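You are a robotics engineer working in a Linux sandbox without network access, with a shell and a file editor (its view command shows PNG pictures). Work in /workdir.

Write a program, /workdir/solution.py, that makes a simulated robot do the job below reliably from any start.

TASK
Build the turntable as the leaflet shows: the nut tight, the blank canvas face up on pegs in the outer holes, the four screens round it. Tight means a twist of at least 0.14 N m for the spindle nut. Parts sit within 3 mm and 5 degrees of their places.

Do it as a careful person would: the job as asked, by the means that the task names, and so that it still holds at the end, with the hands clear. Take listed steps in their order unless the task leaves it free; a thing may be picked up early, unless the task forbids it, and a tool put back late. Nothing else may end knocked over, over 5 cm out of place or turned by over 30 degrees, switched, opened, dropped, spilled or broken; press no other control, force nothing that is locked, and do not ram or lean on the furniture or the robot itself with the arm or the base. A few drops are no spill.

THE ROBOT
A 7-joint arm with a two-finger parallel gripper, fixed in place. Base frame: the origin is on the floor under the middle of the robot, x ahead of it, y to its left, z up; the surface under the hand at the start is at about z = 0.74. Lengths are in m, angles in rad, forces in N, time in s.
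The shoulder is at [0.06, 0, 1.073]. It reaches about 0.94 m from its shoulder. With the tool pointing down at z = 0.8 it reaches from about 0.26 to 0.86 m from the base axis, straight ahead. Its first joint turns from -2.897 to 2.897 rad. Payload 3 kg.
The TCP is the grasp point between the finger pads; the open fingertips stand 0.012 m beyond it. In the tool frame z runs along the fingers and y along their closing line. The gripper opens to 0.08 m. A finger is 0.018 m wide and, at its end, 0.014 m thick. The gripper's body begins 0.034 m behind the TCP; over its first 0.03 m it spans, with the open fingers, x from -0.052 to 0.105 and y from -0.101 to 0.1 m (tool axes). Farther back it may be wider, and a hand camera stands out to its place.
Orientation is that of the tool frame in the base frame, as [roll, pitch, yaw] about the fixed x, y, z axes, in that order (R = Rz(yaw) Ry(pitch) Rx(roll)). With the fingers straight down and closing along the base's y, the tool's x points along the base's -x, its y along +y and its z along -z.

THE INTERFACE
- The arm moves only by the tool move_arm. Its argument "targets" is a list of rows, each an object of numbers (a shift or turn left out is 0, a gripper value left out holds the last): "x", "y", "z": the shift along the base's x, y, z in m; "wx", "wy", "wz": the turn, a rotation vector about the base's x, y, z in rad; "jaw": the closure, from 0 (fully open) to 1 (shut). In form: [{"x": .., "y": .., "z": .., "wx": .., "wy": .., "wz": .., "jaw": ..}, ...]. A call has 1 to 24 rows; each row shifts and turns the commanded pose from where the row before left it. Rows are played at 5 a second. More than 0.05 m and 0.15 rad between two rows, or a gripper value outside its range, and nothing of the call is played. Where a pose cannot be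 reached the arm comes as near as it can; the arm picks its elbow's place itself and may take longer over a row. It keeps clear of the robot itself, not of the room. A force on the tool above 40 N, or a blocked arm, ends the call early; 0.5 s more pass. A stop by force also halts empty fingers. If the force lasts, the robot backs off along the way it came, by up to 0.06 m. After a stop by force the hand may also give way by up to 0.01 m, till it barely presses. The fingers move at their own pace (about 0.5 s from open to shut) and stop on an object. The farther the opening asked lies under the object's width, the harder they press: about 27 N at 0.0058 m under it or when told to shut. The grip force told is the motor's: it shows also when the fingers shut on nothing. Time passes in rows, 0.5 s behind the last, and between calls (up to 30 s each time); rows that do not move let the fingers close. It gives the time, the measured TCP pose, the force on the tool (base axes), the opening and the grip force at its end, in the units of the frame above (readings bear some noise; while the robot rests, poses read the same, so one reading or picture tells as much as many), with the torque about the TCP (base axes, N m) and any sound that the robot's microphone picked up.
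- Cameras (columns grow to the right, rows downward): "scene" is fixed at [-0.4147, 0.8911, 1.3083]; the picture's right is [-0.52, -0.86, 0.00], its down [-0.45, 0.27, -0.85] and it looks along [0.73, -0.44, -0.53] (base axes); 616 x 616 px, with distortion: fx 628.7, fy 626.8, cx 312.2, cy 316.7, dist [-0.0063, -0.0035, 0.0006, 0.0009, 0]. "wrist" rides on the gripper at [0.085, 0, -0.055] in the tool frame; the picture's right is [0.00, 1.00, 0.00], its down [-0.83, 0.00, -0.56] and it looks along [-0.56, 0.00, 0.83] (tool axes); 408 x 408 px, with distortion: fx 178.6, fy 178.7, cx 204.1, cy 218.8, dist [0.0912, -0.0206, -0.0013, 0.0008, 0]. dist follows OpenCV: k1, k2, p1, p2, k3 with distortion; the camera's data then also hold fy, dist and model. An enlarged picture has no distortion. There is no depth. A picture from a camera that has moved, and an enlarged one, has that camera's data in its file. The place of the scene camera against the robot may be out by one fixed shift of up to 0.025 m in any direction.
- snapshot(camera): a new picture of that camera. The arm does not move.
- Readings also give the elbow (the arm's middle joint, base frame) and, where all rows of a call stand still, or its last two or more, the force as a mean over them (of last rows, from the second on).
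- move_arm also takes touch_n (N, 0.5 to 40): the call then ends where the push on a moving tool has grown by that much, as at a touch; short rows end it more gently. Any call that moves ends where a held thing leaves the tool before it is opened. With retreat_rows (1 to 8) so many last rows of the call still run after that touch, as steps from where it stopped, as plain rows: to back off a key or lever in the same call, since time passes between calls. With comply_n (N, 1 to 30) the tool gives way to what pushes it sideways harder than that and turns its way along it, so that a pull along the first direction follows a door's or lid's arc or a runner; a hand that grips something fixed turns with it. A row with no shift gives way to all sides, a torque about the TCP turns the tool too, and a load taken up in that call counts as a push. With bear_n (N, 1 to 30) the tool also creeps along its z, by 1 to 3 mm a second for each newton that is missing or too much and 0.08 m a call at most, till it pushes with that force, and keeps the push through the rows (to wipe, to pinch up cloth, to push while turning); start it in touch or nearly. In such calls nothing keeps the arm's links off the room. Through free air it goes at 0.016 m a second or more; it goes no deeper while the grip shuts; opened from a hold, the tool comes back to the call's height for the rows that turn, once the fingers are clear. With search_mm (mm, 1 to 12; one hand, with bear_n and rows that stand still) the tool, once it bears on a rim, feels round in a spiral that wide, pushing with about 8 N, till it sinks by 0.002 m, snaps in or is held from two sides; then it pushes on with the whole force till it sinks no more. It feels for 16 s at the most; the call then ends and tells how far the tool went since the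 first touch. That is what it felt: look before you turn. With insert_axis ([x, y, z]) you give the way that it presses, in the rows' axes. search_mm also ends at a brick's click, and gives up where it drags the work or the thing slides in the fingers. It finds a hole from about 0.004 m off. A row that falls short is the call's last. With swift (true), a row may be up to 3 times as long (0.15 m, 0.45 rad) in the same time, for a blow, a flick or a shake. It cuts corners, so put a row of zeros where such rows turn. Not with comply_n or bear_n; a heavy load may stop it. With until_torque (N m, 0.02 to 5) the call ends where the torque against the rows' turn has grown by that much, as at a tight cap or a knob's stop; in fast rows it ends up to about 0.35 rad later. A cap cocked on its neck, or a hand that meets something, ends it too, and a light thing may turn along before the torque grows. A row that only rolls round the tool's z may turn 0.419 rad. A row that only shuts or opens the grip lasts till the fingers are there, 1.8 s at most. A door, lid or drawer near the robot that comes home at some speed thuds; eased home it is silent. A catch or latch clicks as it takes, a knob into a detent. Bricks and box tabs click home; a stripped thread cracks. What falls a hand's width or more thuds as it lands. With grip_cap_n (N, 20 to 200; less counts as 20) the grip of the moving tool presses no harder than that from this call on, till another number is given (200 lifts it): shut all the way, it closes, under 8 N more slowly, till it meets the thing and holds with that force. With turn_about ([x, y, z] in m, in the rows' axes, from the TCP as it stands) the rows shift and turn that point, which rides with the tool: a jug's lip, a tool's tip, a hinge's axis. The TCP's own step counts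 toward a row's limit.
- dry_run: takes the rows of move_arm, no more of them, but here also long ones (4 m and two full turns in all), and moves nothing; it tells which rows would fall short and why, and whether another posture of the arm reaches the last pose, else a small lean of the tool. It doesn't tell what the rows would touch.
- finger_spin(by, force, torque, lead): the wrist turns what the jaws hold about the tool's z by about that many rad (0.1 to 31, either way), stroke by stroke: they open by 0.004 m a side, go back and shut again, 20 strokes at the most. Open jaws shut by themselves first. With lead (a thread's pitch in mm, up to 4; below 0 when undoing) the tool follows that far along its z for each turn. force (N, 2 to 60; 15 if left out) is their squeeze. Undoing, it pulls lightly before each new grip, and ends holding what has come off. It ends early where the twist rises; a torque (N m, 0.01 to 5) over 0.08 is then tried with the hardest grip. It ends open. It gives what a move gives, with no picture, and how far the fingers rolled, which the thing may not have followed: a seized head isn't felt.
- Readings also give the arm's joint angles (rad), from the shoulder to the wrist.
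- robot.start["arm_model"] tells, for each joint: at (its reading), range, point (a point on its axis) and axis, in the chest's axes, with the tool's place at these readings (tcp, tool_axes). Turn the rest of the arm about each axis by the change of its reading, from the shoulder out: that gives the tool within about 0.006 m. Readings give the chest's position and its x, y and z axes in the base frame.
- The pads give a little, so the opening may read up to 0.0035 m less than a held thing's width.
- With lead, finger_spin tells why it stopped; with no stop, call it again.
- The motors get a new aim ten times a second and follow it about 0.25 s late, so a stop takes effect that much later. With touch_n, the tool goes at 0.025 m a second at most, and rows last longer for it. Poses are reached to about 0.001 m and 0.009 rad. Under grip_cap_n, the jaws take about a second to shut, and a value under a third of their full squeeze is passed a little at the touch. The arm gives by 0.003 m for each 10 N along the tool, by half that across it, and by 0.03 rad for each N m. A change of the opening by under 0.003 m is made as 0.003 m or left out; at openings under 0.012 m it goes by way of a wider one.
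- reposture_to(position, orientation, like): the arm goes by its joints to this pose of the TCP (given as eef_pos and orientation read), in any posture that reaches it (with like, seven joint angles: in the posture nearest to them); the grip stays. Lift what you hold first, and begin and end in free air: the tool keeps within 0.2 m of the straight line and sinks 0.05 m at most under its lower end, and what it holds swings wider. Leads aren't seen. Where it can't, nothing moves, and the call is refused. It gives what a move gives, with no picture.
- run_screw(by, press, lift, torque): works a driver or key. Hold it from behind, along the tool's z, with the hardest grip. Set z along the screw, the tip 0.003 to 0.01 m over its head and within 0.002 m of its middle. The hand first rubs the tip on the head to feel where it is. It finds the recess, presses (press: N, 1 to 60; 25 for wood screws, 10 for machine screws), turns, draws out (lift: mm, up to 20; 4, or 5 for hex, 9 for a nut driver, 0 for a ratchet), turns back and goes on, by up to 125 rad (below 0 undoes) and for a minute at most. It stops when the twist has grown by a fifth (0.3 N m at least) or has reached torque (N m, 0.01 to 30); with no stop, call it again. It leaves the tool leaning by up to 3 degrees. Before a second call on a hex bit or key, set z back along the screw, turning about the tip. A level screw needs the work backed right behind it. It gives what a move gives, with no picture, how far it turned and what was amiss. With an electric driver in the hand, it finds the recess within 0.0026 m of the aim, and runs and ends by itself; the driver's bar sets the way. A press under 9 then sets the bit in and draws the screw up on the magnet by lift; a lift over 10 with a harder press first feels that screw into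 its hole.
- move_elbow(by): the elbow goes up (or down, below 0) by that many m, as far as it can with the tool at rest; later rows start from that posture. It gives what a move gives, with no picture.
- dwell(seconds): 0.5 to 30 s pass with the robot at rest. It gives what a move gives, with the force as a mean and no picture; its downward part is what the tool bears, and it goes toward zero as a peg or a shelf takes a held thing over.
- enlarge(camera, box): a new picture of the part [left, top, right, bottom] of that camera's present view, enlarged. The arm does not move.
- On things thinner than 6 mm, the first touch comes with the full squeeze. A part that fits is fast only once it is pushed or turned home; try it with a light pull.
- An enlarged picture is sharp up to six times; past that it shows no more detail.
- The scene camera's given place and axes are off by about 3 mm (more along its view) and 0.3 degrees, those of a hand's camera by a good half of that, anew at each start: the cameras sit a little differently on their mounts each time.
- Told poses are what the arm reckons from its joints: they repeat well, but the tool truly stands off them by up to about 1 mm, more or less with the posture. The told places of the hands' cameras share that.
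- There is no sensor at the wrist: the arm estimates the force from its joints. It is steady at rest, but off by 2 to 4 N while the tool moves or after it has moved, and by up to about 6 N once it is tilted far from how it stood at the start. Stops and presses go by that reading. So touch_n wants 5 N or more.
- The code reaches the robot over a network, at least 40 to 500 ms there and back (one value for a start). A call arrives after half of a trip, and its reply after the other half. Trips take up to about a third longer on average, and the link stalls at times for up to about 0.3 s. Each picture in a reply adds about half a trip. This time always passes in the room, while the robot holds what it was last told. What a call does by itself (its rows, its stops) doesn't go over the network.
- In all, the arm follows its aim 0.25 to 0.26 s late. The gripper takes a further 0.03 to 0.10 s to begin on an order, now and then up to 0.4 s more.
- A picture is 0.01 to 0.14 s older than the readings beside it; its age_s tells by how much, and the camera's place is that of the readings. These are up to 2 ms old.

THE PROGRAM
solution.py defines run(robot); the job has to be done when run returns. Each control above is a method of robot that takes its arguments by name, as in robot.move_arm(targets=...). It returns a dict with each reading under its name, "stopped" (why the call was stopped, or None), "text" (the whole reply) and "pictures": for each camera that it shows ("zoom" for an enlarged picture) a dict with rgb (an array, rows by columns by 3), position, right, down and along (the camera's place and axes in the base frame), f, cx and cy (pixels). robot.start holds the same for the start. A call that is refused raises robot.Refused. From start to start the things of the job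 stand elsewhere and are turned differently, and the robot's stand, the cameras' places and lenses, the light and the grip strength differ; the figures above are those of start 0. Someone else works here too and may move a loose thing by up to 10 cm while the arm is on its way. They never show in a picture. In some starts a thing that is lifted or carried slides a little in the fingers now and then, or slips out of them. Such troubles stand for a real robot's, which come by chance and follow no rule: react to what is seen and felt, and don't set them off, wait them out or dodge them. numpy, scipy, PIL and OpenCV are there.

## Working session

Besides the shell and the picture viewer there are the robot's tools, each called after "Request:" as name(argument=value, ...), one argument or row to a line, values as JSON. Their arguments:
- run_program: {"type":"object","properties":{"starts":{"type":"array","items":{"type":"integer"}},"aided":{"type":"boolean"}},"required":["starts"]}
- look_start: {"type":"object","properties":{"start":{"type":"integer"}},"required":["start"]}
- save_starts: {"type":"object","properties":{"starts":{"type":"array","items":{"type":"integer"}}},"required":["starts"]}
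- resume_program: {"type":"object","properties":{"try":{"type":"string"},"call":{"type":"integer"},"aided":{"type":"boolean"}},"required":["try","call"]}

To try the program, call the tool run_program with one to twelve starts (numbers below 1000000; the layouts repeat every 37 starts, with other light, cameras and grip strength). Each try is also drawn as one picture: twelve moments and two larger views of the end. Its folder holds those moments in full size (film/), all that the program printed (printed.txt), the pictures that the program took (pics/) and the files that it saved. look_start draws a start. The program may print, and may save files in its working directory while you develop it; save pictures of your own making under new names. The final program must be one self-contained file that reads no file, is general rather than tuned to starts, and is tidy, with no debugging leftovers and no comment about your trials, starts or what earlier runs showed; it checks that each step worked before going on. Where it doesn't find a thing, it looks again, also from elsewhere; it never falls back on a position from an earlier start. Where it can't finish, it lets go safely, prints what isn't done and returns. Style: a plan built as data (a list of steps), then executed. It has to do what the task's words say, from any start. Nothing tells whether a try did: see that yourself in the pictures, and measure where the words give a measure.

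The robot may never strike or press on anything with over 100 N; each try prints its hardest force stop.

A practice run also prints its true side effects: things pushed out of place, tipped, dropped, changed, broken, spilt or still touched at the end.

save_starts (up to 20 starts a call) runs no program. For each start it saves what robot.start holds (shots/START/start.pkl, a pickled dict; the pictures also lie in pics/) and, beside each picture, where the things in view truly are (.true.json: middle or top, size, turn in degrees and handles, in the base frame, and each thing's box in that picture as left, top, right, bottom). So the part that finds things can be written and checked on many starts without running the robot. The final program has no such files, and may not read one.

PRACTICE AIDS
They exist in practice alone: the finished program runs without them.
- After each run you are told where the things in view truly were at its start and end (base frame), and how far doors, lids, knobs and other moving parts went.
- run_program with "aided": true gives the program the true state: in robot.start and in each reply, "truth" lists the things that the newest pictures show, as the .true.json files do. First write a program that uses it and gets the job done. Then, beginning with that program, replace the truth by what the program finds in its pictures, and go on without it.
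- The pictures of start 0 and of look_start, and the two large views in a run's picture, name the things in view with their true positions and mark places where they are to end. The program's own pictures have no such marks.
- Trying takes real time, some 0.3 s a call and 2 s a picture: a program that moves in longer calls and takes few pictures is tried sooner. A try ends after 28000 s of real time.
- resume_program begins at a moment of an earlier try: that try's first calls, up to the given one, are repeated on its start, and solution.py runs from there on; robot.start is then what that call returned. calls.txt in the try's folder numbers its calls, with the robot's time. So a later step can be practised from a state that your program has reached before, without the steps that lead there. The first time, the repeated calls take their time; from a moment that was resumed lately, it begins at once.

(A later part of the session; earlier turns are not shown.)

```bash
cd /workdir && cat src/d_finding.py src/e_arm.py
```

```text
# ---------------------------------------------------------------- finding things

# Ranges of purpleness, warmth and brightness (logarithms), all counted from the table's.
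COLOURS = {
    "table": ((-0.09, 0.06), (-0.15, 0.3), (-0.8, 0.5)),
    "white": ((0.07, 0.35), (-0.25, 0.15), (0.03, 3)),
    "paper": ((0.09, 0.35), (-0.15, 0.25), (-0.3, 3)),
    "glass": ((0.04, 0.2), (-0.4, 0.1), (-0.7, 0.0)),
    "grey": ((0.14, 0.45), (-0.3, 0.05), (-1.5, -0.25)),
    "black": ((0.05, 0.5), (-0.25, 0.3), (-5, -0.6)),
    "blue": ((0.1, 1.2), (-3, -0.5), (-3, 1)),
    "wood": ((-0.15, 0.35), (0.45, 1.15), (-2.5, 0.1)),
    "yellow": ((-4, -0.15), (0.7, 5), (-1.2, 1)),
    "brass": ((-3, -0.1), (0.3, 3), (-2, 1)),
    "orange": ((0.1, 0.9), (1.0, 3), (-2, 1)),
    "red": ((0.6, 3), (0.6, 3), (-3, 1)),
}
LYING = turn(y=np.pi / 2)


@dataclass(eq=False)
class Kind:
    """What a thing looks like: period is the turn that leaves it looking the same, 0 if it is round."""
    shape: Shape
    colour: str
    period: float
    level: float
    foot: float = 0.0


KINDS = {
    "base": Kind(BASE, "grey", np.pi / 2, 14 * MM),
    "canvas": Kind(CANVAS, "white", np.pi / 2, 17 * MM, 50 * MM),
    "leaflet": Kind(LEAFLET, "paper", 2 * np.pi, 0.0),
    "holder": Kind(HOLDER, "wood", np.pi, 10 * MM),
    "rack": Kind(RACK, "glass", np.pi, 50 * MM, 6 * MM),
    "screen": Kind(SCREEN, "glass", np.pi, 50 * MM, 6 * MM),
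    "yellow arm": Kind(YELLOW, "yellow", np.pi, 12 * MM),
    "orange arm": Kind(ORANGE, "orange", np.pi, 12 * MM),
    "hub": Kind(HUB, "blue", np.pi / 2, 14 * MM),
    "slide ring": Kind(RING, "white", 0, 10 * MM),
    "nut": Kind(NUT, "red", 0, 12 * MM),
    "collar": Kind(COLLAR, "brass", 0, 7 * MM),
    "peg": Kind(PEG, "black", 0, -3 * MM, 23 * MM),
}


def kind_of(name):
    return KINDS[name.rstrip(" 1234")]


def lies(thing):
    return abs(thing.pose[2, 2]) < 0.6


def distance(thing, point):
    return np.linalg.norm(carry(thing.pose, thing.shape.skin) - point, axis=1).min()


def leeway(thing):
    """How far a thing that rests on something may be off."""
    if thing.shape is SCREEN:
        return np.r_[3 * MM, 2 * MM, 0.5 * MM, 0.015, 0, 0.01]
    return np.r_[5 * MM, 5 * MM, 0.5 * MM, 0, 0, 0.1 * bool(kind_of(thing.name).period or lies(thing))]


def resting_poses(kind, place, known):
    """The ways in which a thing may rest at a place."""
    if any(t.shape is BASE and np.abs(carry(inv(t.pose), at(place))[:2]).max() < 0.14 for t in known):
        place = shift(z=14 * MM) @ place
    if kind.shape is HUB:
        return [place @ turn(z=yaw) for yaw in np.arange(0, kind.period, 6 * DEG)]
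    if kind.shape is not PEG:
        return [place]
    for holder in (t for t in known if t.shape is HOLDER):
        for hole in carry(holder.pose, HOLDER_HOLES):
            if np.linalg.norm((hole - at(place))[:2]) < 14 * MM:
                return [shift(*hole + 10 * MM * UP)]
    return [place, *[place @ flat(0, 0, -11 * MM, yaw) @ LYING for yaw in np.arange(0, np.pi, np.pi / 10)]]


def search_steps(thing, pictures, within, blur):
    pixel = min((np.linalg.norm(at(thing.pose) - p.eye) / p.f for p in pictures), default=1)
    return np.linspace(-within, within, 2 * min(int(within / (pixel * blur)) + 1, 20) + 1)


def snap(thing, pictures, others=(), within=6 * MM, turning=0.0, blur=2.0):
    """Moves the thing over the table to where its outline meets most edges."""
    steps = search_steps(thing, pictures, within, blur)
    x, y, yaw = grid(steps, steps, np.linspace(-turning, turning, 7 if turning else 1)).T
    moves, frame = np.c_[x, y, 0 * x, 0 * x, 0 * x, yaw], shift(*at(thing.pose))
    scores = scan(thing, pictures, moves, frame, others, blur)
    thing.pose = frame @ twist(moves[scores.argmax()]) @ inv(frame) @ thing.pose
    return scores.max()


def agreement(thing, picture):
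    """How much of the thing's outline lies right on edges; a short outline counts for little."""
    points, normals = outline(thing, picture, spacing=2)
    if not len(points):
        return 0.0
    offsets, weights = edge_offsets(picture, points, normals, 3)
    return (weights * np.exp(-1.5 * offsets ** 2)).sum() / (len(points) + 200)


def find_in_hand(thing, picture):
    """Moves a held thing to where it has slid between the pads; returns the share of edges that agree."""
    pads, expected, guesses = picture.tool @ shift(z=3 * MM), thing.pose, []
    moves = grid(search_steps(thing, [picture], 10 * MM, 3), (-0.4 * MM, 0, 0.4 * MM), np.arange(-3, 4) * MM, 0, 0, 0)

    def likelihood(pose):
        slide = untwist(inv(pads) @ pose @ inv(expected) @ pads)
        pinched = (np.abs(carry(inv(pads) @ pose, thing.shape.skin)[:, ::2]) < 12 * MM).all(1).any()
        return pinched * max(1 - 0.4 * abs(slide[4]) - 4 * np.linalg.norm(slide[:3]), 0)

    for depth, angle in grid(np.arange(-12, 25, 6) * MM, np.arange(-24, 25, 3) * DEG):
        guess = Thing(thing.name, thing.shape, pads @ shift(z=depth) @ turn(y=angle) @ inv(pads) @ expected)
        scores = scan(guess, [picture], moves, pads, blur=2.5)
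        guess.pose = pads @ twist(moves[scores.argmax()]) @ inv(pads) @ guess.pose
        guesses.append((scores.max() * likelihood(guess.pose), guess))
    results, spread = [], np.array([20 * MM, MM, 20 * MM, 0.02, 0.3, 0.15 if thing.shape is HUB else 0.02])
    for _, guess in sorted(guesses, key=lambda entry: -entry[0])[:14]:
        share = fit(guess, [picture], spread, axes=pads, reaches=(6, 5, 4, 3, 2, 2))
        results.append((agreement(guess, picture) * likelihood(guess.pose), share, guess.pose))
    merit, share, thing.pose = max(results, key=lambda result: result[0])
    return share * (merit > 0)


def turn_cone_right(peg, pictures, others=()):
    """A peg's cone is black and its pin bright; turns it end for end if it was taken the other way."""
    ends = []
    for end in (1, -1):
        points = carry(peg.pose, grid((-1.5, 0, 1.5), (-1.5, 0, 1.5), (13 * end, 15 * end, 17 * end)) * MM)
        body = Thing("body", PEG_BODY, peg.pose)
        shades = [sample(p.rgb, p.project(points)[None])[0, p.sees(points, [body, *others]), 1]
                  / sample(p.rgb, p.project(carry(peg.pose, PEG_BODY.skin * 0.7))[None])[0, :, 1].mean() for p in pictures]
        ends.append(np.mean(np.r_[np.concatenate(shades), [1.5] * 4]))
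    if ends[0] > ends[1]:
        peg.pose = peg.pose @ turn(x=np.pi)


def fill(mask, pixels, value=1):
    cv2.fillConvexPoly(mask, cv2.convexHull(np.int32(np.clip(pixels, -1e5, 1e5) * 16)), value, shift=4)


class Survey:
    """Pictures of the table from above, and the search for things in them."""
    CELL, CORNER, SIZE = 3 * MM, np.array([-0.4, -0.8]), (480, 630)

    def __init__(self, pictures):
        mix = np.float32([(1, 1, 0), (-2, 0, 1), (1, -1, 0)])
        shades = [np.log(cv2.GaussianBlur(p.rgb, (0, 0), 0.8) + 3) @ mix for p in pictures]
        pixels = np.concatenate([cv2.blur(shade, (5, 5))[::8, ::8].reshape(-1, 3) for shade in shades])
        low, high = np.percentile(pixels[:, 0], (3, 13))
        table = np.median(pixels[(pixels[:, 0] > low) & (pixels[:, 0] < high)], axis=0)
        self.shades = {}
        for picture, shade in zip(pictures, shades):
            bare = (np.abs(shade[..., :2] - table[:2]) < (0.05, 0.2)).all(2)
            if bare.mean() > 0.03:
                self.shades[picture] = shade - np.float32([*table[:2], np.median(shade[bare, 2])])
        bare = cv2.morphologyEx(np.uint8(self.plan_view("table", TABLE) > 0.5), cv2.MORPH_OPEN, np.ones((7, 7)))
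        if not bare.any():
            raise Trouble("the table is not in sight")
        self.table = np.zeros(self.SIZE, np.uint8)
        fill(self.table, cv2.findNonZero(bare))

    @staticmethod
    def likeness(shade, colour):
        low, high = np.float32(COLOURS[colour]).T
        a, b, c = cv2.split(np.clip(np.minimum(shade - low, high - shade) * np.float32([25, 10, 7]) + 0.5, 0, 1))
        return a * b * c

    def plan_view(self, colour, z, known=()):
        """How well each cell of the level z has the colour, where no known thing covers it."""
        total = np.zeros((*self.SIZE, 2), np.float32)
        for picture, shade in self.shades.items():
            lens = np.array([(picture.f, 0, picture.centre[0]), (0, picture.f, picture.centre[1]), (0, 0, 1)])
            cells = np.transpose([(0, self.CELL, 0), (self.CELL, 0, 0), np.r_[self.CORNER, z] - picture.eye])
            free = np.ones(shade.shape[:2], np.float32)
            for thing in known:
                for solid in thing.shape.solids:
                    fill(free, picture.project(carry(thing.pose, solid)), 0)
            free = cv2.erode(free, np.ones((5, 5)))
            total += cv2.warpPerspective(cv2.blur(np.dstack([self.likeness(shade, colour) * free, free]), (3, 3)),
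                                         lens @ picture.camera[:3, :3].T @ cells, self.SIZE[::-1],
                                         flags=cv2.INTER_LINEAR | cv2.WARP_INVERSE_MAP)
        return total[..., 0] / np.maximum(total[..., 1], 0.8)

    def places(self, kind, known, count):
        """The poses at which the kind's colour fills its footprint best."""
        view = self.plan_view(kind.colour, TABLE + kind.foot + kind.level, known)
        half = int(np.linalg.norm(kind.shape.corners[:, :2], axis=1).max() / self.CELL) + 4
        yaws, scores = np.arange(0, kind.period or 1e-3, 5 * DEG), []
        if kind.shape is LEAFLET:
            yaws = np.arange(-135, 46, 5) * DEG
        for yaw in yaws:
            inside = np.zeros((2 * half + 1, 2 * half + 1), np.float32)
            fill(inside, carry(turn(z=yaw), kind.shape.corners)[:, 1::-1] / self.CELL + half)
            around = cv2.dilate(inside, np.ones((7, 7))) - inside
            scores.append(cv2.filter2D(view, -1, inside / inside.sum() - 0.6 * around / around.sum()))
        best, poses = np.max(scores, axis=0) * self.table, []
        while len(poses) < count and best.max() > 0.08:
            i, j = np.unravel_index(best.argmax(), best.shape)
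            yaw = yaws[np.argmax([score[i, j] for score in scores])]
            poses.append(flat(*self.CORNER + self.CELL * np.array([i, j]), TABLE + kind.foot, yaw))
            cv2.circle(best, (int(j), int(i)), max(6, half // 2), 0, -1)
        return poses

    def showing(self, thing):
        points = carry(thing.pose, thing.shape.skin[::7])
        return [p for p in self.shades if p.holds(p.project(points)).mean() > 0.1]

    def colour_share(self, thing, colour, others):
        """The share of the thing's visible skin that has the colour."""
        points, shares = carry(thing.pose, thing.shape.skin[::1 + len(thing.shape.skin) // 600]), [[0.0] * 10]
        for picture in self.showing(thing):
            likeness = self.likeness(sample(self.shades[picture], picture.project(points)[None]), colour)[0]
            shares.append(likeness[picture.sees(points, [thing, *others], hand=False)])
        return np.concatenate(shares).mean()

    def settle(self, name, kind, place, known):
        """The thing that fits the pictures best at a place, and how well it does."""
        guesses = [Thing(name, kind.shape, pose) for pose in resting_poses(kind, place, known)]
        pictures = self.showing(guesses[0])
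        near = [t for t in known if distance(t, at(place)) < 0.1]
        if kind.shape in (LEAFLET, RACK):
            snap(guesses[0], pictures, near, 40 * MM, 9 * DEG, blur=4)
        scores = [snap(thing, pictures, near, 9 * MM, 3 * DEG * (len(guesses) == 1)) for thing in guesses]
        results = []
        for k in np.argsort(scores)[::-1][:3]:
            thing = guesses[k]
            share = fit(thing, pictures, leeway(thing), near, reaches=(4, 3, 2, 2))
            if kind.shape is PEG and lies(thing):
                turn_cone_right(thing, pictures, near)
            results.append((share * self.colour_share(thing, kind.colour, near) ** 0.5, thing))
        return max(results, key=lambda result: result[0])

    def find(self, name, known):
        """The thing of that name, apart from the known ones, or None."""
        kind = kind_of(name)
        covering = [t for t in known if t.shape is not (HOLDER if kind.shape is PEG else BASE)]
        results = [self.settle(name, kind, place, known) for place in self.places(kind, covering, 3)]
        results = [(merit, thing) for merit, thing in results if not any(
            t.shape is thing.shape and np.linalg.norm(at(t.pose) - at(thing.pose)) < 18 * MM for t in known)]
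        merit, thing = max(results, key=lambda result: result[0], default=(0, None))
        return thing if merit > 0.15 else None

    def free_spots(self, things, shoulder):
        """Places on the table within easy reach, those with most room round them first."""
        free = self.table.copy()
        for thing in things:
            fill(free, (carry(thing.pose, thing.shape.corners)[:, 1::-1] - self.CORNER[::-1]) / self.CELL, 0)
        room = np.minimum(cv2.distanceTransform(free, cv2.DIST_L2, 5) * self.CELL, 0.12).ravel()
        points = self.CORNER + self.CELL * grid(*map(np.arange, self.SIZE))
        radius = np.linalg.norm(points - shoulder[:2], axis=1)
        room *= (radius > 0.33) & (radius < 0.72)
        while room.max() > 0.035:
            yield points[room.argmax()]
            room[np.linalg.norm(points - points[room.argmax()], axis=1) < 0.06] = 0

    def on_table(self, points):
        cells = np.clip(np.int32((points[:, :2] - self.CORNER) / self.CELL), 0, np.subtract(self.SIZE, 1))
        return cv2.erode(self.table, np.ones((9, 9)))[tuple(cells.T)].all()


# ---------------------------------------------------------------- the arm

class Chain:
    """The arm's kinematics, for many postures at a time."""

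    def __init__(self, start):
        model, chest = start["arm_model"], from_axes(*start["chest axes"], start["chest position"])
        self.zero, (self.low, self.high) = np.array(model["at"]), np.transpose(model["range"])
        self.points, self.axes = carry(chest, model["point"]), unit(model["axis"] @ chest[:3, :3].T)
        self.home = chest @ from_axes(*model["tool_axes"], model["tcp"])
        self.skew = np.array([np.cross(np.eye(3), axis) for axis in self.axes])
        self.shoulder = self.points[0]

    def forward(self, q):
        """The tool's poses, and a point and the axis of each joint."""
        angle = (np.atleast_2d(q) - self.zero)[..., None, None]
        links = np.tile(np.eye(4), (len(angle), 7, 1, 1))
        links[..., :3, :3] += np.sin(angle) * self.skew + (1 - np.cos(angle)) * (self.skew @ self.skew)
        links[..., :3, 3] = self.points - (links[..., :3, :3] @ self.points[..., None])[..., 0]
        for k in range(1, 7):
            links[:, k] = links[:, k - 1] @ links[:, k]
        points = (links[..., :3, :3] @ self.points[..., None])[..., 0] + links[..., :3, 3]
        return links[:, -1] @ self.home, points, (links[..., :3, :3] @ self.axes[..., None])[..., 0]

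    def strain(self, q):
        """Grows near the joints' limits, with the arm stretched and with the elbow swung out."""
        off = (2 * q - self.low - self.high) / (self.high - self.low)
        return (off ** 8).sum(-1) * 2 + 0.25 * q[..., 2] ** 2 + 3 * np.maximum(0.95 - q[..., 3], 0) ** 2

    def solve(self, targets, seeds, rounds=40, relax=True):
        """Postures that reach the targets, found from the seeds; rows of NaN where there is none."""
        q = np.array(seeds, float, ndmin=2)
        targets = np.broadcast_to(targets, (len(q), 4, 4))
        for k in range(rounds):
            tool, points, axes = self.forward(q)
            wrong = Rotation.from_matrix(targets[:, :3, :3] @ tool[:, :3, :3].transpose(0, 2, 1)).as_rotvec()
            error = np.c_[targets[:, :3, 3] - tool[:, :3, 3], 0.3 * wrong]
            ways = np.concatenate([np.cross(axes, tool[:, None, :3, 3] - points), 0.3 * axes], 2)
            back = ways @ np.linalg.inv(ways.transpose(0, 2, 1) @ ways + 2e-4 * np.eye(6))
            step = (back @ error[..., None])[..., 0]
            if relax and k < rounds - 8:
                ease = np.clip((self.strain(q)[:, None] - self.strain(q[:, None] + 0.01 * np.eye(7))) * 25, -0.2, 0.2)
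                step += ease - (back @ (ease[:, None] @ ways).transpose(0, 2, 1))[..., 0]
            step *= np.minimum(1, 0.4 / (np.abs(step).max(1, keepdims=True) + 1e-9))
            q = np.clip(q + step, self.low + 0.07, self.high - 0.07)
        q[(np.linalg.norm(error, axis=1) > 0.5 * MM) | (q[:, 3] < 0.6)] = np.nan
        return q

    def postures(self, target, near):
        """The different postures that reach the target, the easiest first."""
        wrist = carry(target, (0, 0, -0.2)) - self.shoulder
        facing = np.arctan2(wrist[1], wrist[0])
        seeds = [(facing, 0.3, 0, 1.9, roll, 1.3, spin) for roll in (-1.6, 0, 1.6) for spin in (-2.9, -0.8, 1.3)]
        q = self.solve(target, [near, *seeds])
        q = q[~np.isnan(q[:, 0]) & (np.abs(q[:, 2]) < 1.3)]
        q = q[np.argsort(self.strain(q) + 0.03 * np.abs(q - near).sum(1))]
        return [a for k, a in enumerate(q) if all(np.abs(a - b).max() > 0.6 for b in q[:k])]


def tool_pose(reply):
    T = shift(*reply["eef_pos"])
    T[:3, :3] = Rotation.from_euler("xyz", reply["orientation"]).as_matrix()
    return T


def row(a, b, share=1.0):
    """The row that leads a share of the way from pose a to pose b."""
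    step = share * np.r_[at(b) - at(a), untwist(b @ inv(a))[3:]]
    return dict(zip(("x", "y", "z", "wx", "wy", "wz"), step.tolist()))


def closure(opening):
    return float(np.clip(1 - opening / 0.08, 0, 1))


class Arm:
    """Moves and pictures; every move starts from the measured pose."""

    def __init__(self, robot):
        self.robot, self.chain, self.reply = robot, Chain(robot.start), robot.start
        self.tool = tool_pose(robot.start)
        self.lens = robot.snapshot(camera="wrist")["pictures"]["wrist"]
        self.mount, self.error = inv(self.tool) @ camera_pose(self.lens), np.eye(4)

    @property
    def joints(self):
        return np.array(self.reply["joint angles"])

    @property
    def width(self):
        return self.reply["width"]

    def note(self, reply):
        self.reply, self.tool = reply, tool_pose(reply)
        return reply["stopped"]

    def play(self, rows, **options):
        """Plays rows; tells why they were cut short, if they were."""
        for first in range(0, len(rows), 24):
            stopped = self.note(self.robot.move_arm(targets=rows[first:first + 24], **options))
            if stopped:
                return stopped
        return None

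    def rows(self, poses, speed):
        """Rows that lead from the present pose through the poses, in straight lines."""
        rows = []
        for a, b in zip([self.tool, *poses], poses):
            length = max(np.linalg.norm(at(b) - at(a)), np.linalg.norm(untwist(b @ inv(a))[3:]) / 3)
            count = 1 + int(length * 5 / speed)
            rows += [row(a, b, 1 / count)] * count
        return rows

    def move(self, *poses, speed=0.12, **options):
        return self.play([*self.rows(poses, speed), {}], **options)

    def follow(self, way, **options):
        """Moves through (pose, opening) pairs that lie close together, with the jaws in step."""
        poses = [self.tool, *[pose for pose, _ in way]]
        rows = [{**row(a, b), "jaw": closure(opening)} for a, (b, opening) in zip(poses, way)]
        stopped = self.play([*rows, {}], **options)
        if stopped:
            raise Trouble("the hand was " + stopped)

    def go(self, target, within=3 * MM, **options):
        """Moves through free air to the target, and takes out what the joints' friction leaves."""
        for _ in range(5):
            off = untwist(inv(self.tool) @ target)
            if np.linalg.norm(off[:3]) < within and np.linalg.norm(off[3:]) < 0.003 + 6 * within:
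                return
            slight = np.linalg.norm(off[:3]) < 1.5 * MM and np.linalg.norm(off[3:]) < 0.015
            stopped = self.move(self.tool @ twist(0.6 * off) if slight else target, **options)
            if stopped:
                raise Trouble("the hand was " + stopped)
        if np.linalg.norm(at(self.tool) - at(target)) > max(within, 4 * MM):
            raise Trouble("the hand does not get to its place")

    def swing(self, posture):
        """Goes to the posture along a straight line in the joints' space."""
        start = self.joints
        for share in np.linspace(0, 1, 2 + int(np.abs(posture - start).max() / 1.2))[1:]:
            q = start + share * (posture - start)
            T = self.chain.forward(q)[0][0]
            try:
                stopped = self.note(self.robot.reposture_to(
                    position=at(T).tolist(), orientation=Rotation.from_matrix(T[:3, :3]).as_euler("xyz").tolist(),
                    like=q.tolist()))
            except self.robot.Refused:
                between = self.chain.forward(np.linspace(self.joints, q, 9)[1:])[0]
                stopped = self.move(*between, speed=0.2)
            if stopped:
                raise Trouble("the arm was " + stopped)

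    def jaws(self, opening, **options):
        self.play([{"jaw": closure(opening)}] * 2, **options)

    def crop(self, middle, size):
        """An enlarged picture of a square of the wrist camera's view."""
        full = len(self.lens["rgb"])
        size = int(np.clip(size, full / 6, full))
        left, top = np.clip(np.subtract(middle, size / 2), 0, full - size).astype(int).tolist()
        reply = self.robot.enlarge(camera="wrist", box=[left, top, left + size, top + size])
        picture = Picture(reply["pictures"]["zoom"], self.mount, self.width, self.error)
        self.tool = picture.tool
        return picture

    def picture(self, points, margin=8 * MM):
        """A picture, enlarged as far as it still shows the points."""
        local = carry(inv(self.tool @ self.error @ self.mount), (np.reshape(points, (-1, 1, 3))
                      + margin * np.r_[np.eye(3), -np.eye(3)]).reshape(-1, 3))
        rays = np.clip(local[:, :2] / np.maximum(local[:, 2:], 1e-3), -1.3, 1.3)
        squared = (rays ** 2).sum(1, keepdims=True)
        bend = 1 + self.lens["dist"][0] * squared + self.lens["dist"][1] * squared ** 2
        pixels = np.clip(self.lens["f"] * rays * bend + (self.lens["cx"], self.lens["cy"]), 0, len(self.lens["rgb"]))
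        return self.crop((pixels.min(0) + pixels.max(0)) / 2, np.ptp(pixels, axis=0).max())

    def finger_pictures(self):
        pictures = []
        for opening in (0.03, 0.08):
            self.jaws(opening)
            self.play([{}])
            pictures += [self.picture(carry(self.tool, (0, side * (opening / 2 + 0.006), 0.002)), 0.02) for side in (-1, 1)]
        return pictures

    def tiles(self):
        """Enlarged pictures that together show all in front of the fingers."""
        third = len(self.lens["rgb"]) / 3
        return [self.crop(middle, third) for middle in grid((0.5, 1.5, 2.5), (0.5, 1.4)) * third]
```

```bash
cd /workdir && cat src/f_planning.py src/g_handling.py
```

```text
# ---------------------------------------------------------------- planning

# Boxes round the hand in the tool's frame, mirrored in y; those of a finger count from its pad.
JAW = np.array([[(-9.5, 9.5), (0, 14.5), (-6, 12)], [(-9.5, 9.5), (7, 20), (-12.5, -7)],
                [(-10.5, 10.5), (10, 27), (-34, -12.5)]]) * MM
BODY = np.array([[(-33, 33), (0, 103), (-128, -33)], [(-53, -32), (0, 20), (-82, -34)],
                 [(32, 60), (0, 14), (-128, -62)], [(60, 117), (0, 22), (-97, -54)],
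                 [(82, 103), (0, 22), (-60, -44)]]) * MM
RISE = np.outer((0, 6, 14, 26, 45, 70), UP) * MM
HOVER = 0.1


@dataclass(eq=False)
class Grip:
    """The tool's pose in a thing's frame, the jaws' openings on it and round it, and its drawback."""
    pose: np.ndarray
    width: float
    opening: float
    cost: float = 0.0


@dataclass(eq=False)
class Stance:
    """One way for the arm to hold a thing at a pose; posture is that above it."""
    cost: float
    pose: np.ndarray
    posture: np.ndarray
    goal: int


def low_grip(lean, x=0.0, clear=2 * MM):
    """The tool's pose with the lowest corner of its pads just clear of a thing's underside."""
    height = clear + 12 * MM * np.cos(lean) + 9.5 * MM * abs(np.sin(lean))
    return pointing_down((x - 3 * MM * np.sin(lean), 0, height), 0, lean)


def peg_grip(lean):
    """Keeps the pads clear of the arm when the peg is seated, and of the table when it lies."""
    c, s = abs(np.cos(lean)), abs(np.sin(lean))
    aside = 12 * s + 9.5 * c - 10 if s > 0.6 else 3 * s
    return pointing_down(np.array([-np.sign(lean) * aside, 0, 12 * c + 9.5 * s - 7.3]) * MM, 0, lean)


def screen_grip(lean, past):
    """Off the middle of the top edge, so far that the camera looks down past the screen's end."""
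    return pointing_down(np.array([101 * np.cos(33 * DEG - lean) - 116 - past, 0, 95]) * MM, 0, lean)


def grips_for(thing):
    leans = np.array([0, 12, -12, 22, -22, 32, -42]) * DEG
    if thing.shape is PEG:
        leans = np.r_[leans, np.array([45, 50, -62, -68, 70, 90, -90]) * DEG]
        poses = [(peg_grip(a), abs(a) * 2) for a in leans]
    elif thing.shape in (YELLOW, ORANGE):
        poses = [(low_grip(a, x * MM), abs(a) * 3 + abs(x + 30) / 60) for a in leans for x in (-42, 42, -66, 66)]
    elif thing.shape is HUB:
        poses = [(turn(z=yaw * DEG) @ low_grip(a, clear=7 * MM), abs(a) * 3) for a in leans for yaw in range(0, 90, 15)]
    elif thing.shape is SCREEN:
        grips = [Grip(screen_grip(a * DEG, past), 3 * MM, 11 * MM, abs(a) / 15 + past / 12)
                 for a in (0, 8, -8, 16, -16) for past in (15, 35, 55)]
        return sorted(grips, key=lambda grip: grip.cost)
    else:
        poses = [(low_grip(a, clear=(3 if thing.shape is NUT else 2) * MM), abs(a) * 3) for a in leans]
    width = np.ptp(thing.shape.corners[:, 1])
    grips = [Grip(pose, width, width + room * MM, cost + extra) for pose, cost in poses for room, extra in ((12, 0), (6, 1.2))]
    return sorted(grips, key=lambda grip: grip.cost)


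def turns_of(thing):
    """The turns about its own axis that leave a thing as it is."""
    period = kind_of(thing.name).period
    return [turn(z=yaw) for yaw in np.arange(0, 2 * np.pi - 0.01, period or 15 * DEG)]


class Room:
    """What the arm has to keep clear of."""

    def __init__(self, chain, things):
        self.chain = chain
        self.cloud = np.concatenate([np.zeros((1, 3)), *[carry(t.pose, t.shape.skin) for t in things]])
        self.tree = cKDTree(self.cloud)

    def hand_gaps(self, tools, width, opening, sweep=RISE):
        """For each pose, the gaps of the hand's boxes to things and to the table, while it sweeps."""
        boxes = np.r_[JAW + np.array([(0, 0), (width / 2, opening / 2), (0, 0)]), BODY]
        corners = np.concatenate([grid(x, (-y[1], y[1]), z) for x, y, z in boxes])
        low, high = np.float32(boxes).transpose(2, 0, 1)[:, :, :, None]
        gaps = []
        for tool in tools:
            lowest = carry(tool, corners)[:, 2].reshape(len(boxes), -1).min(1) - TABLE
            near = self.cloud[self.tree.query_ball_point(carry(tool, (0.02, 0, -0.06)), 0.16)] if lowest.min() > 0 else []
            local = np.float32(carry(inv(tool), (np.reshape(near, (-1, 1, 3)) - sweep).reshape(-1, 3)))
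            local[:, 1] = np.abs(local[:, 1])
            local = local[(local[:, 2] < 0.03) & ((local[:, 2] < -0.015) | (np.abs(local[:, 0]) < 0.03))].T.copy()
            outside = np.maximum(np.maximum(low - local, local - high), 0)
            gap = np.sqrt((outside ** 2).sum(1).min(1, initial=1))
            gaps.append(np.minimum(gap, np.where((lowest > MM) & (np.arange(len(boxes)) == 0), 1, lowest)))
        return np.array(gaps)

    def link_gaps(self, postures):
        """For each posture, the gap that wrist and forearm leave."""
        tools, points, _ = self.chain.forward(postures)
        line = np.stack([*[tools[:, :3, 3] - back * tools[:, :3, 2] for back in (0.14, 0.22)], points[:, 5], points[:, 3]], 1)
        balls = np.concatenate([line[:, :-1] + s * np.diff(line, axis=1) for s in np.arange(0, 1, 0.2)], 1)
        return (np.minimum(self.tree.query(balls)[0], balls[..., 2] - TABLE) - np.tile((50, 60, 65), 5) * MM).min(1)

    def passes(self, postures, opening, load):
        """Whether the arm can go through the postures with its load (points in the tool's frame)."""
        tools = self.chain.forward(postures)[0]
        points = np.concatenate([carry(tool, load) for tool in tools])
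        gaps = (self.tree.query(points)[0], points[:, 2] - TABLE, self.link_gaps(postures),
                self.hand_gaps(tools, 0, opening, RISE[:1]))
        return min(gap.min(initial=1) for gap in gaps) > 18 * MM

    def reach(self, tools, near):
        """What it costs to pass through the poses, and the posture at the first of them."""
        for q in self.chain.postures(tools[-1], near):
            way = self.chain.solve(np.array(tools), [q] * len(tools), relax=False)
            if not np.isnan(way).any() and np.abs(way - q).max() < 0.9 and self.link_gaps(way).min() > 5 * MM:
                return self.chain.strain(way).max() + 0.1 * np.abs(way[0] - near).sum(), way[0]
        return np.inf, None

    def stance(self, goals, turns, grip, near, sweep=RISE, limit=np.inf):
        """The best way to hold a thing at one of the goals, if one costs less than the limit."""
        poses = [goal @ T for goal in goals for T in turns]
        costs = crowding(self.hand_gaps([pose @ grip.pose for pose in poses], grip.width, grip.opening, sweep))
        best = None
        for k in np.argsort(costs, kind="stable"):
            if costs[k] < limit:
                tool = poses[k] @ grip.pose
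                cost, posture = self.reach([shift(z=HOVER) @ tool, tool], near)
                if costs[k] + cost < limit:
                    best, limit = Stance(costs[k] + cost, poses[k], posture, k // len(turns)), costs[k] + cost - 0.25
        return best

    def way_out(self, thing):
        """The slide that frees a thing from under a neighbour before it is lifted."""
        if thing.shape is SCREEN:
            return np.zeros(3)
        skin = carry(thing.pose, thing.shape.skin)
        above = cKDTree(self.cloud[self.cloud[:, 2] > skin[:, 2].min() + 2 * MM])
        slides = [np.zeros(3)] + [carry(turn(z=a * DEG), (far * MM, 0, 0)) for far in (5, 10, 15) for a in range(0, 360, 30)]
        gaps = np.array([above.query(skin + slide + RISE[:, None], distance_upper_bound=6 * MM)[0].min() for slide in slides])
        merit = np.minimum(gaps, 6 * MM) - np.linalg.norm(slides, axis=1) / 4 - (gaps < 3 * MM)
        return slides[merit.argmax() if gaps[0] < 3 * MM <= gaps.max() else 0]

    def transfer(self, thing, goals, near, grips=None):
        """The best grip for taking a thing to one of the goals, with the stances at both ends."""
        turns, best, limit = turns_of(thing), None, 30.0
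        sweep = np.r_[RISE, RISE + self.way_out(thing)]
        sweep = np.unique(sweep, axis=0)
        for grip in grips or grips_for(thing):
            if grip.cost < limit:
                take = self.stance([thing.pose], turns, grip, near, sweep, limit - grip.cost)
                put = take and self.stance(goals, turns, grip, take.posture, RISE, limit - grip.cost - take.cost)
                if put:
                    best, limit = (grip, take, put), grip.cost + take.cost + put.cost - 0.5
        return best


def crowding(gaps):
    """A cost for each row of gaps: 0 where there is room, infinite where the hand does not fit."""
    return np.where(gaps.min(-1) < 1.2 * MM, np.inf, (np.maximum(0, 1 - gaps / (9 * MM)) ** 3 * 6).sum(-1))


# ---------------------------------------------------------------- looking, taking and putting

FINE = 0.55 * MM
PEGS = [f"peg {k}" for k in (1, 2, 3, 4)]
SCREENS = [f"screen {k}" for k in (1, 2, 3, 4)]
PARTS = ["yellow arm", "orange arm", "hub", "slide ring", "nut", "collar", *PEGS]


@dataclass
class Load:
    """What the hand holds: the grip as last seen, and where the thing was taken from."""
    thing: Thing
    grip: Grip
    source: np.ndarray


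def corners(thing):
    return carry(thing.pose, thing.shape.corners)


def extent(thing):
    """What a close picture takes in: a screen's near end, and so much round the nut that its lobes blur."""
    if thing.shape is SCREEN:
        return carry(thing.pose, np.minimum(SCREEN.corners, (-0.03, 1, 1)))
    return carry(thing.pose, thing.shape.corners * ((2, 2, 1) if thing.shape is NUT else 1))


def differ(a, b, period, within=8 * MM):
    """Whether two poses of a thing differ by more than a survey can tell."""
    turned = abs(wrap(yaw_of(a) - yaw_of(b), period)) if period else np.linalg.norm(a[:3, 2] - b[:3, 2])
    return np.linalg.norm(at(a) - at(b)) > within or turned > 8 * DEG


class Worker:
    """Knows where things are, and moves them."""

    def __init__(self, robot):
        self.arm = Arm(robot)
        self.things, self.mounted = {}, []
        self.load = self.survey = None

    def holds(self):
        """Whether the fingers are still kept apart by the load."""
        width = self.load.grip.width
        return self.arm.width > max(width - 6 * MM, width / 3)

    def others(self, *apart):
        return [t for t in self.things.values() if t not in (*apart, self.load and self.load.thing)]

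    def picture(self, points, margin=8 * MM):
        """A picture of the points that knows what the load hides."""
        picture = self.arm.picture(points, margin)
        if self.load:
            picture.held = [Thing("load", self.load.thing.shape, picture.tool @ inv(self.load.grip.pose))]
        return picture

    def around(self, thing, within=0.12):
        return [t for t in self.others(thing) if t.shape is not SCREEN and distance(t, at(thing.pose)) < within]

    def room(self, *apart):
        return Room(self.arm.chain, self.others(*apart))

    def travel(self, posture):
        """Goes to a posture, as low as the things on the way allow."""
        arm, load = self.arm, self.load
        room = self.room()
        points = carry(inv(load.grip.pose), load.thing.shape.skin[::5]) if load else np.zeros((1, 3))
        points = np.r_[points, points + (0, 0, 15 * MM)]
        ends = np.array([arm.joints, posture])
        tools, raised = arm.chain.forward(ends)[0], ends
        for level in tools[:, 2, 3].min() + np.arange(0, 0.3, 0.03):
            higher = arm.chain.solve(np.array([shift(z=max(level - T[2, 3], 0)) @ T for T in tools]), raised, relax=False)
            raised = np.where(np.isnan(higher), raised, higher)
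            if room.passes(np.linspace(*raised, 4 + int(np.ptp(raised, axis=0).max() * 12)), arm.width, points):
                break
        else:
            raise Trouble("there is no free way for the arm")
        arm.go(moved_to(arm.tool, at(arm.tool) + at(arm.chain.forward(raised[0])[0][0]) - at(tools[0])))
        arm.swing(raised[1])
        arm.go(tools[1], 10 * MM)

    def visit(self, *tools):
        """Goes to the easiest of the tool's poses."""
        room = self.room()
        free = [T for T, gaps in zip(tools, room.hand_gaps(tools, 0, 0.08)) if gaps.min() > 20 * MM]
        cost, posture = min((room.reach([T], self.arm.joints) for T in free), key=lambda r: r[0], default=(0, None))
        if posture is None:
            raise Trouble("the hand cannot get to where it would look from")
        self.travel(posture)
        self.arm.play([{}])

    def look_over_table(self, offset=0.0):
        """Finds all that is not yet mounted; offset turns the views to look from elsewhere."""
        pictures, azimuths = [], np.array([95, 52, 9, -34]) * DEG + offset
        for azimuth in azimuths[::1 if self.arm.joints[0] > 0.5 else -1]:
            above = moved_to(flat(0, 0, 0, azimuth), (*self.arm.chain.shoulder[:2], TABLE + 0.455))
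            self.visit(pointing_down(carry(above, (0.45, 0, 0)), azimuth))
            pictures += self.arm.tiles()
        self.survey = Survey(pictures)
        before, base = dict(self.things), self.survey.find("base", [])
        if base is None:
            raise Trouble("the base is not found")
        if "base" not in self.things:
            self.things["base"], self.things["spindle"] = base, Thing("spindle", SPINDLE, base.pose)
            self.mounted = ["base", "spindle"]
        elif differ(base.pose, before["base"].pose, np.pi / 2):
            yaw = yaw_of(before["base"].pose)
            self.shift_all(self.mounted, flat(*at(base.pose), yaw + wrap(yaw_of(base.pose) - yaw, np.pi / 2))
                           @ inv(before["base"].pose))
        names = [name for name in ("canvas", *PARTS) if name not in self.mounted]
        names[1:1] = [name for name in ("leaflet", "holder", "rack") if name not in self.things]
        self.things = {name: t for name, t in self.things.items() if name not in names}
        for name in sorted(names, key=lambda name: list(KINDS).index(name.rstrip(" 1234"))):
            thing = self.survey.find(name, self.others())
            if thing:
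                same = [t.pose for t in before.values()
                        if t.shape is thing.shape and not differ(t.pose, thing.pose, kind_of(name).period, 6 * MM)]
                self.things[name] = Thing(name, thing.shape, [*same, thing.pose][0])
        if "canvas" in self.things and "stand" not in self.things:
            self.things["stand"] = Thing("stand", STAND, self.stand_pose())

    def stand_pose(self):
        """The stand under the canvas has its long side across the way from the base."""
        canvas = self.things["canvas"].pose
        x, y, _ = carry(inv(canvas), at(self.things["base"].pose))
        return canvas @ turn(z=np.pi / 2 * (abs(x) > abs(y)))

    def shift_all(self, names, change):
        for name in names:
            self.things[name].pose = change @ self.things[name].pose

    def locate(self, thing, pictures, spread, within=0.0, group=(), least=0.3):
        """Measures a thing in close pictures; the things named in group go along with it."""
        trial, others = Thing(thing.name, thing.shape, thing.pose), self.around(thing)
        if within:
            snap(trial, pictures[-1:], others, within, 3 * DEG * (spread[5] > 0.05), blur=3.5)
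        if fit(trial, pictures, spread, others, turn(z=yaw_of(thing.pose))) < least:
            raise Trouble(f"the {thing.name} is not where it was")
        level = moved_to(trial.pose, (*at(trial.pose)[:2], thing.pose[2, 3]))
        self.shift_all(group, level @ inv(thing.pose))
        if thing.name not in group:
            thing.pose = trial.pose

    def check_neighbours(self, thing):
        """Makes sure that the loose things round a thing still lie where they were seen."""
        near = [t for t in self.around(thing, 0.17) if t.name in PARTS and t.name not in self.mounted]
        picture = near and self.arm.picture(np.concatenate([corners(t) for t in near]))
        for other in near:
            points, _ = outline(other, picture, self.around(other))
            if len(points) > max(25, 0.6 * len(outline(other, picture, hand=False)[0])):
                self.locate(other, [picture], leeway(other), 6 * MM, least=0.22)

    def take(self, thing, grip, stance):
        """Looks at the thing closely, grips it and lifts it."""
        arm, pictures = self.arm, []
        thing.pose = stance.pose
        arm.jaws(grip.opening)
        self.travel(stance.posture)
        self.check_neighbours(thing)
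        for height, within in ((HOVER, 8 * MM), (0.045, 2 * MM)):
            arm.go(shift(z=height) @ thing.pose @ grip.pose, 10 * MM)
            pictures.append(arm.picture(extent(thing), 4 * MM + within))
            self.locate(thing, pictures, leeway(thing), within)
        if thing.shape is PEG and lies(thing):
            turn_cone_right(thing, pictures, self.around(thing))
            if thing.pose[:3, 2] @ stance.pose[:3, 2] < 0:
                raise Trouble("the peg lies the other way round")
        self.grasp(thing, grip)

    def grasp(self, thing, grip):
        arm, room = self.arm, self.room(thing)
        tool, slide = thing.pose @ grip.pose, room.way_out(thing)
        if room.hand_gaps([tool], grip.width, grip.opening).min() < 0.3 * MM:
            raise Trouble(f"there is no room for the fingers at the {thing.name}")
        arm.go(shift(z=np.ptp(corners(thing)[:, 2]).clip(0.015, 0.03)) @ tool, FINE)
        arm.go(tool, FINE, speed=0.03, touch_n=8)
        arm.jaws(0, grip_cap_n=40)
        if not max(grip.width - 5 * MM, grip.width / 3) < arm.width < grip.width + 2 * MM:
            raise Trouble(f"the fingers did not get the {thing.name}")
        self.load = Load(thing, Grip(grip.pose, grip.width, grip.opening), thing.pose)
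        if slide.any():
            arm.go(shift(*slide + 0.7 * MM * UP) @ arm.tool, MM, speed=0.02, touch_n=10)
        lifted, rest = shift(z=0.03) @ arm.tool, shift(*slide) @ thing.pose
        arm.move(lifted, speed=0.05)
        if self.see_load() > 6 * MM and self.let_down(rest):
            raise Trouble(f"the {thing.name} slid in the fingers")
        arm.go(lifted, speed=0.05)

    def let_down(self, rest):
        """Lowers the load as it hangs, and lets go if it gets down to the level of its rest."""
        load = self.load
        hanging, shape = self.arm.tool @ inv(load.grip.pose), load.thing.shape
        height = carry(hanging, shape.corners)[:, 2].min() - carry(rest, shape.corners)[:, 2].min()
        if self.lower(shift(z=-height) @ hanging, force=6) > 5 * MM:
            return False
        self.release(rest)
        return True

    def see_load(self):
        """Measures how the load sits in the fingers; returns how far it has slid."""
        arm, thing, grip = self.arm, self.load.thing, self.load.grip
        if not self.holds():
            raise Trouble(f"the {thing.name} has left the fingers")
        shape = slab(arm.width + 0.25 * MM) if thing.shape is CANVAS else thing.shape
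        thing = Thing(thing.name, shape, arm.tool @ inv(grip.pose))
        picture = arm.picture(extent(thing))
        thing.pose = picture.tool @ inv(grip.pose)
        if find_in_hand(thing, picture) < 0.25:
            raise Trouble(f"the {thing.name} is not seen in the fingers")
        before, grip.pose = grip.pose, inv(thing.pose) @ picture.tool
        return np.linalg.norm(at(grip.pose) - at(before))

    def bring(self, stance, entry, aim=None):
        """Carries the load to just above its entry into a seat; returns the seat's pose.

        aim measures the seat in the pictures so far and returns its pose. The yellow arm would hide
        the hub, so it waits to one side for the first of them.
        """
        arm, load, seat, pictures = self.arm, self.load, stance.pose, []
        self.travel(stance.posture)
        for height, aside in ((entry + 0.04, 0.06 * bool(aim and load.thing.shape is YELLOW)), (entry + 0.01, 0)):
            arm.go(shift(z=height) @ seat @ load.grip.pose @ shift(y=aside), MM)
            self.see_load()
            seat = aim(pictures) if aim else seat
        if self.room().hand_gaps([seat @ load.grip.pose], load.grip.width, load.grip.opening).min() < 0.1 * MM:
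            raise Trouble(f"the {load.thing.name} has slid too far in the fingers")
        arm.go(shift(z=entry + 3 * MM) @ seat @ load.grip.pose, FINE)
        return seat

    def lower(self, seat, beyond=2.5 * MM, force=7):
        """Lowers the load till it touches; returns how far above the seat that is."""
        arm, grip = self.arm, self.load.grip
        stopped = arm.move(shift(z=-beyond) @ seat @ grip.pose, speed=0.02, touch_n=force)
        if not self.holds():
            raise Trouble("the hand was " + str(stopped))
        return (arm.tool @ inv(grip.pose))[2, 3] - seat[2, 3]

    def release(self, rest):
        """Opens the fingers and backs off upward; rest is where the thing should then be."""
        arm, load = self.arm, self.load
        arm.jaws(load.grip.opening)
        load.thing.pose, self.load = rest, None
        arm.go(shift(z=0.02) @ arm.tool, speed=0.05)
        arm.go(shift(z=0.035) @ arm.tool)

    def set_down(self, stance):
        """Puts the load on the table, or back where it came from."""
        seat = self.bring(stance, 0.02)
        self.lower(seat, force=6)
        self.release(seat)

    def put_back(self):
        """Lowers the load by feel where it came from."""
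        arm, load = self.arm, self.load
        stance = self.room().stance([load.source], turns_of(load.thing), load.grip, arm.joints)
        seat = stance.pose if stance else shift(z=3 * MM) @ load.source
        self.visit(shift(z=HOVER) @ seat @ load.grip.pose)
        arm.go(shift(z=0.03) @ seat @ load.grip.pose, FINE)
        self.lower(seat, force=6)
        self.release(seat)

    def move_aside(self, thing, suits):
        """Lays a thing on a free spot from which it can go on, as told by suits."""
        room, pose = self.room(thing), thing.pose
        level = TABLE + (12 * MM if lies(thing) else kind_of(thing.name).foot)
        yaws = np.arange(0, 2 * np.pi, np.pi / 4) if lies(thing) or thing.shape in (YELLOW, ORANGE) else [0]
        for spot in itertools.islice(self.survey.free_spots(self.others(thing), self.arm.chain.shoulder), 6):
            for yaw in sorted(yaws, key=lambda yaw: abs(wrap(yaw))):
                goal = moved_to(turn(z=yaw) @ pose, (*spot, level))
                laid = Thing(thing.name, thing.shape, goal)
                skin = carry(goal, thing.shape.skin)
                if room.tree.query(skin)[0].min() > 15 * MM and self.survey.on_table(skin) and suits(laid):
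                    plan = room.transfer(thing, [goal], self.arm.joints)
                    if plan:
                        self.take(thing, *plan[:2])
                        self.set_down(plan[2])
                        return True
        return False

    def fetch(self, thing, goals, grips=None):
        """Takes a thing so that it can go to one of the goals; returns the stance there."""
        def plan_for(candidate, *apart):
            return self.room(thing, *apart).transfer(candidate, goals, self.arm.joints, grips)

        if self.load:
            stance = self.room().stance(goals, turns_of(thing), self.load.grip, self.arm.joints)
            if not stance:
                raise Trouble(f"there is no way to bring the {thing.name}")
            return stance
        for _ in range(3):
            plan = plan_for(thing)
            if plan:
                self.take(thing, *plan[:2])
                return plan[2]
            loose = [t for t in self.around(thing) if t.name in PARTS and t.name not in self.mounted]
            loose.sort(key=lambda t: distance(t, at(thing.pose)))
            can_take = self.room(thing).transfer(thing, [thing.pose], self.arm.joints)
            if not (can_take and self.move_aside(thing, plan_for)
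                    or any(self.move_aside(other, lambda laid: distance(laid, at(thing.pose)) > 0.08) for other in loose)):
                break
        raise Trouble(f"there is no way to take the {thing.name}")
```

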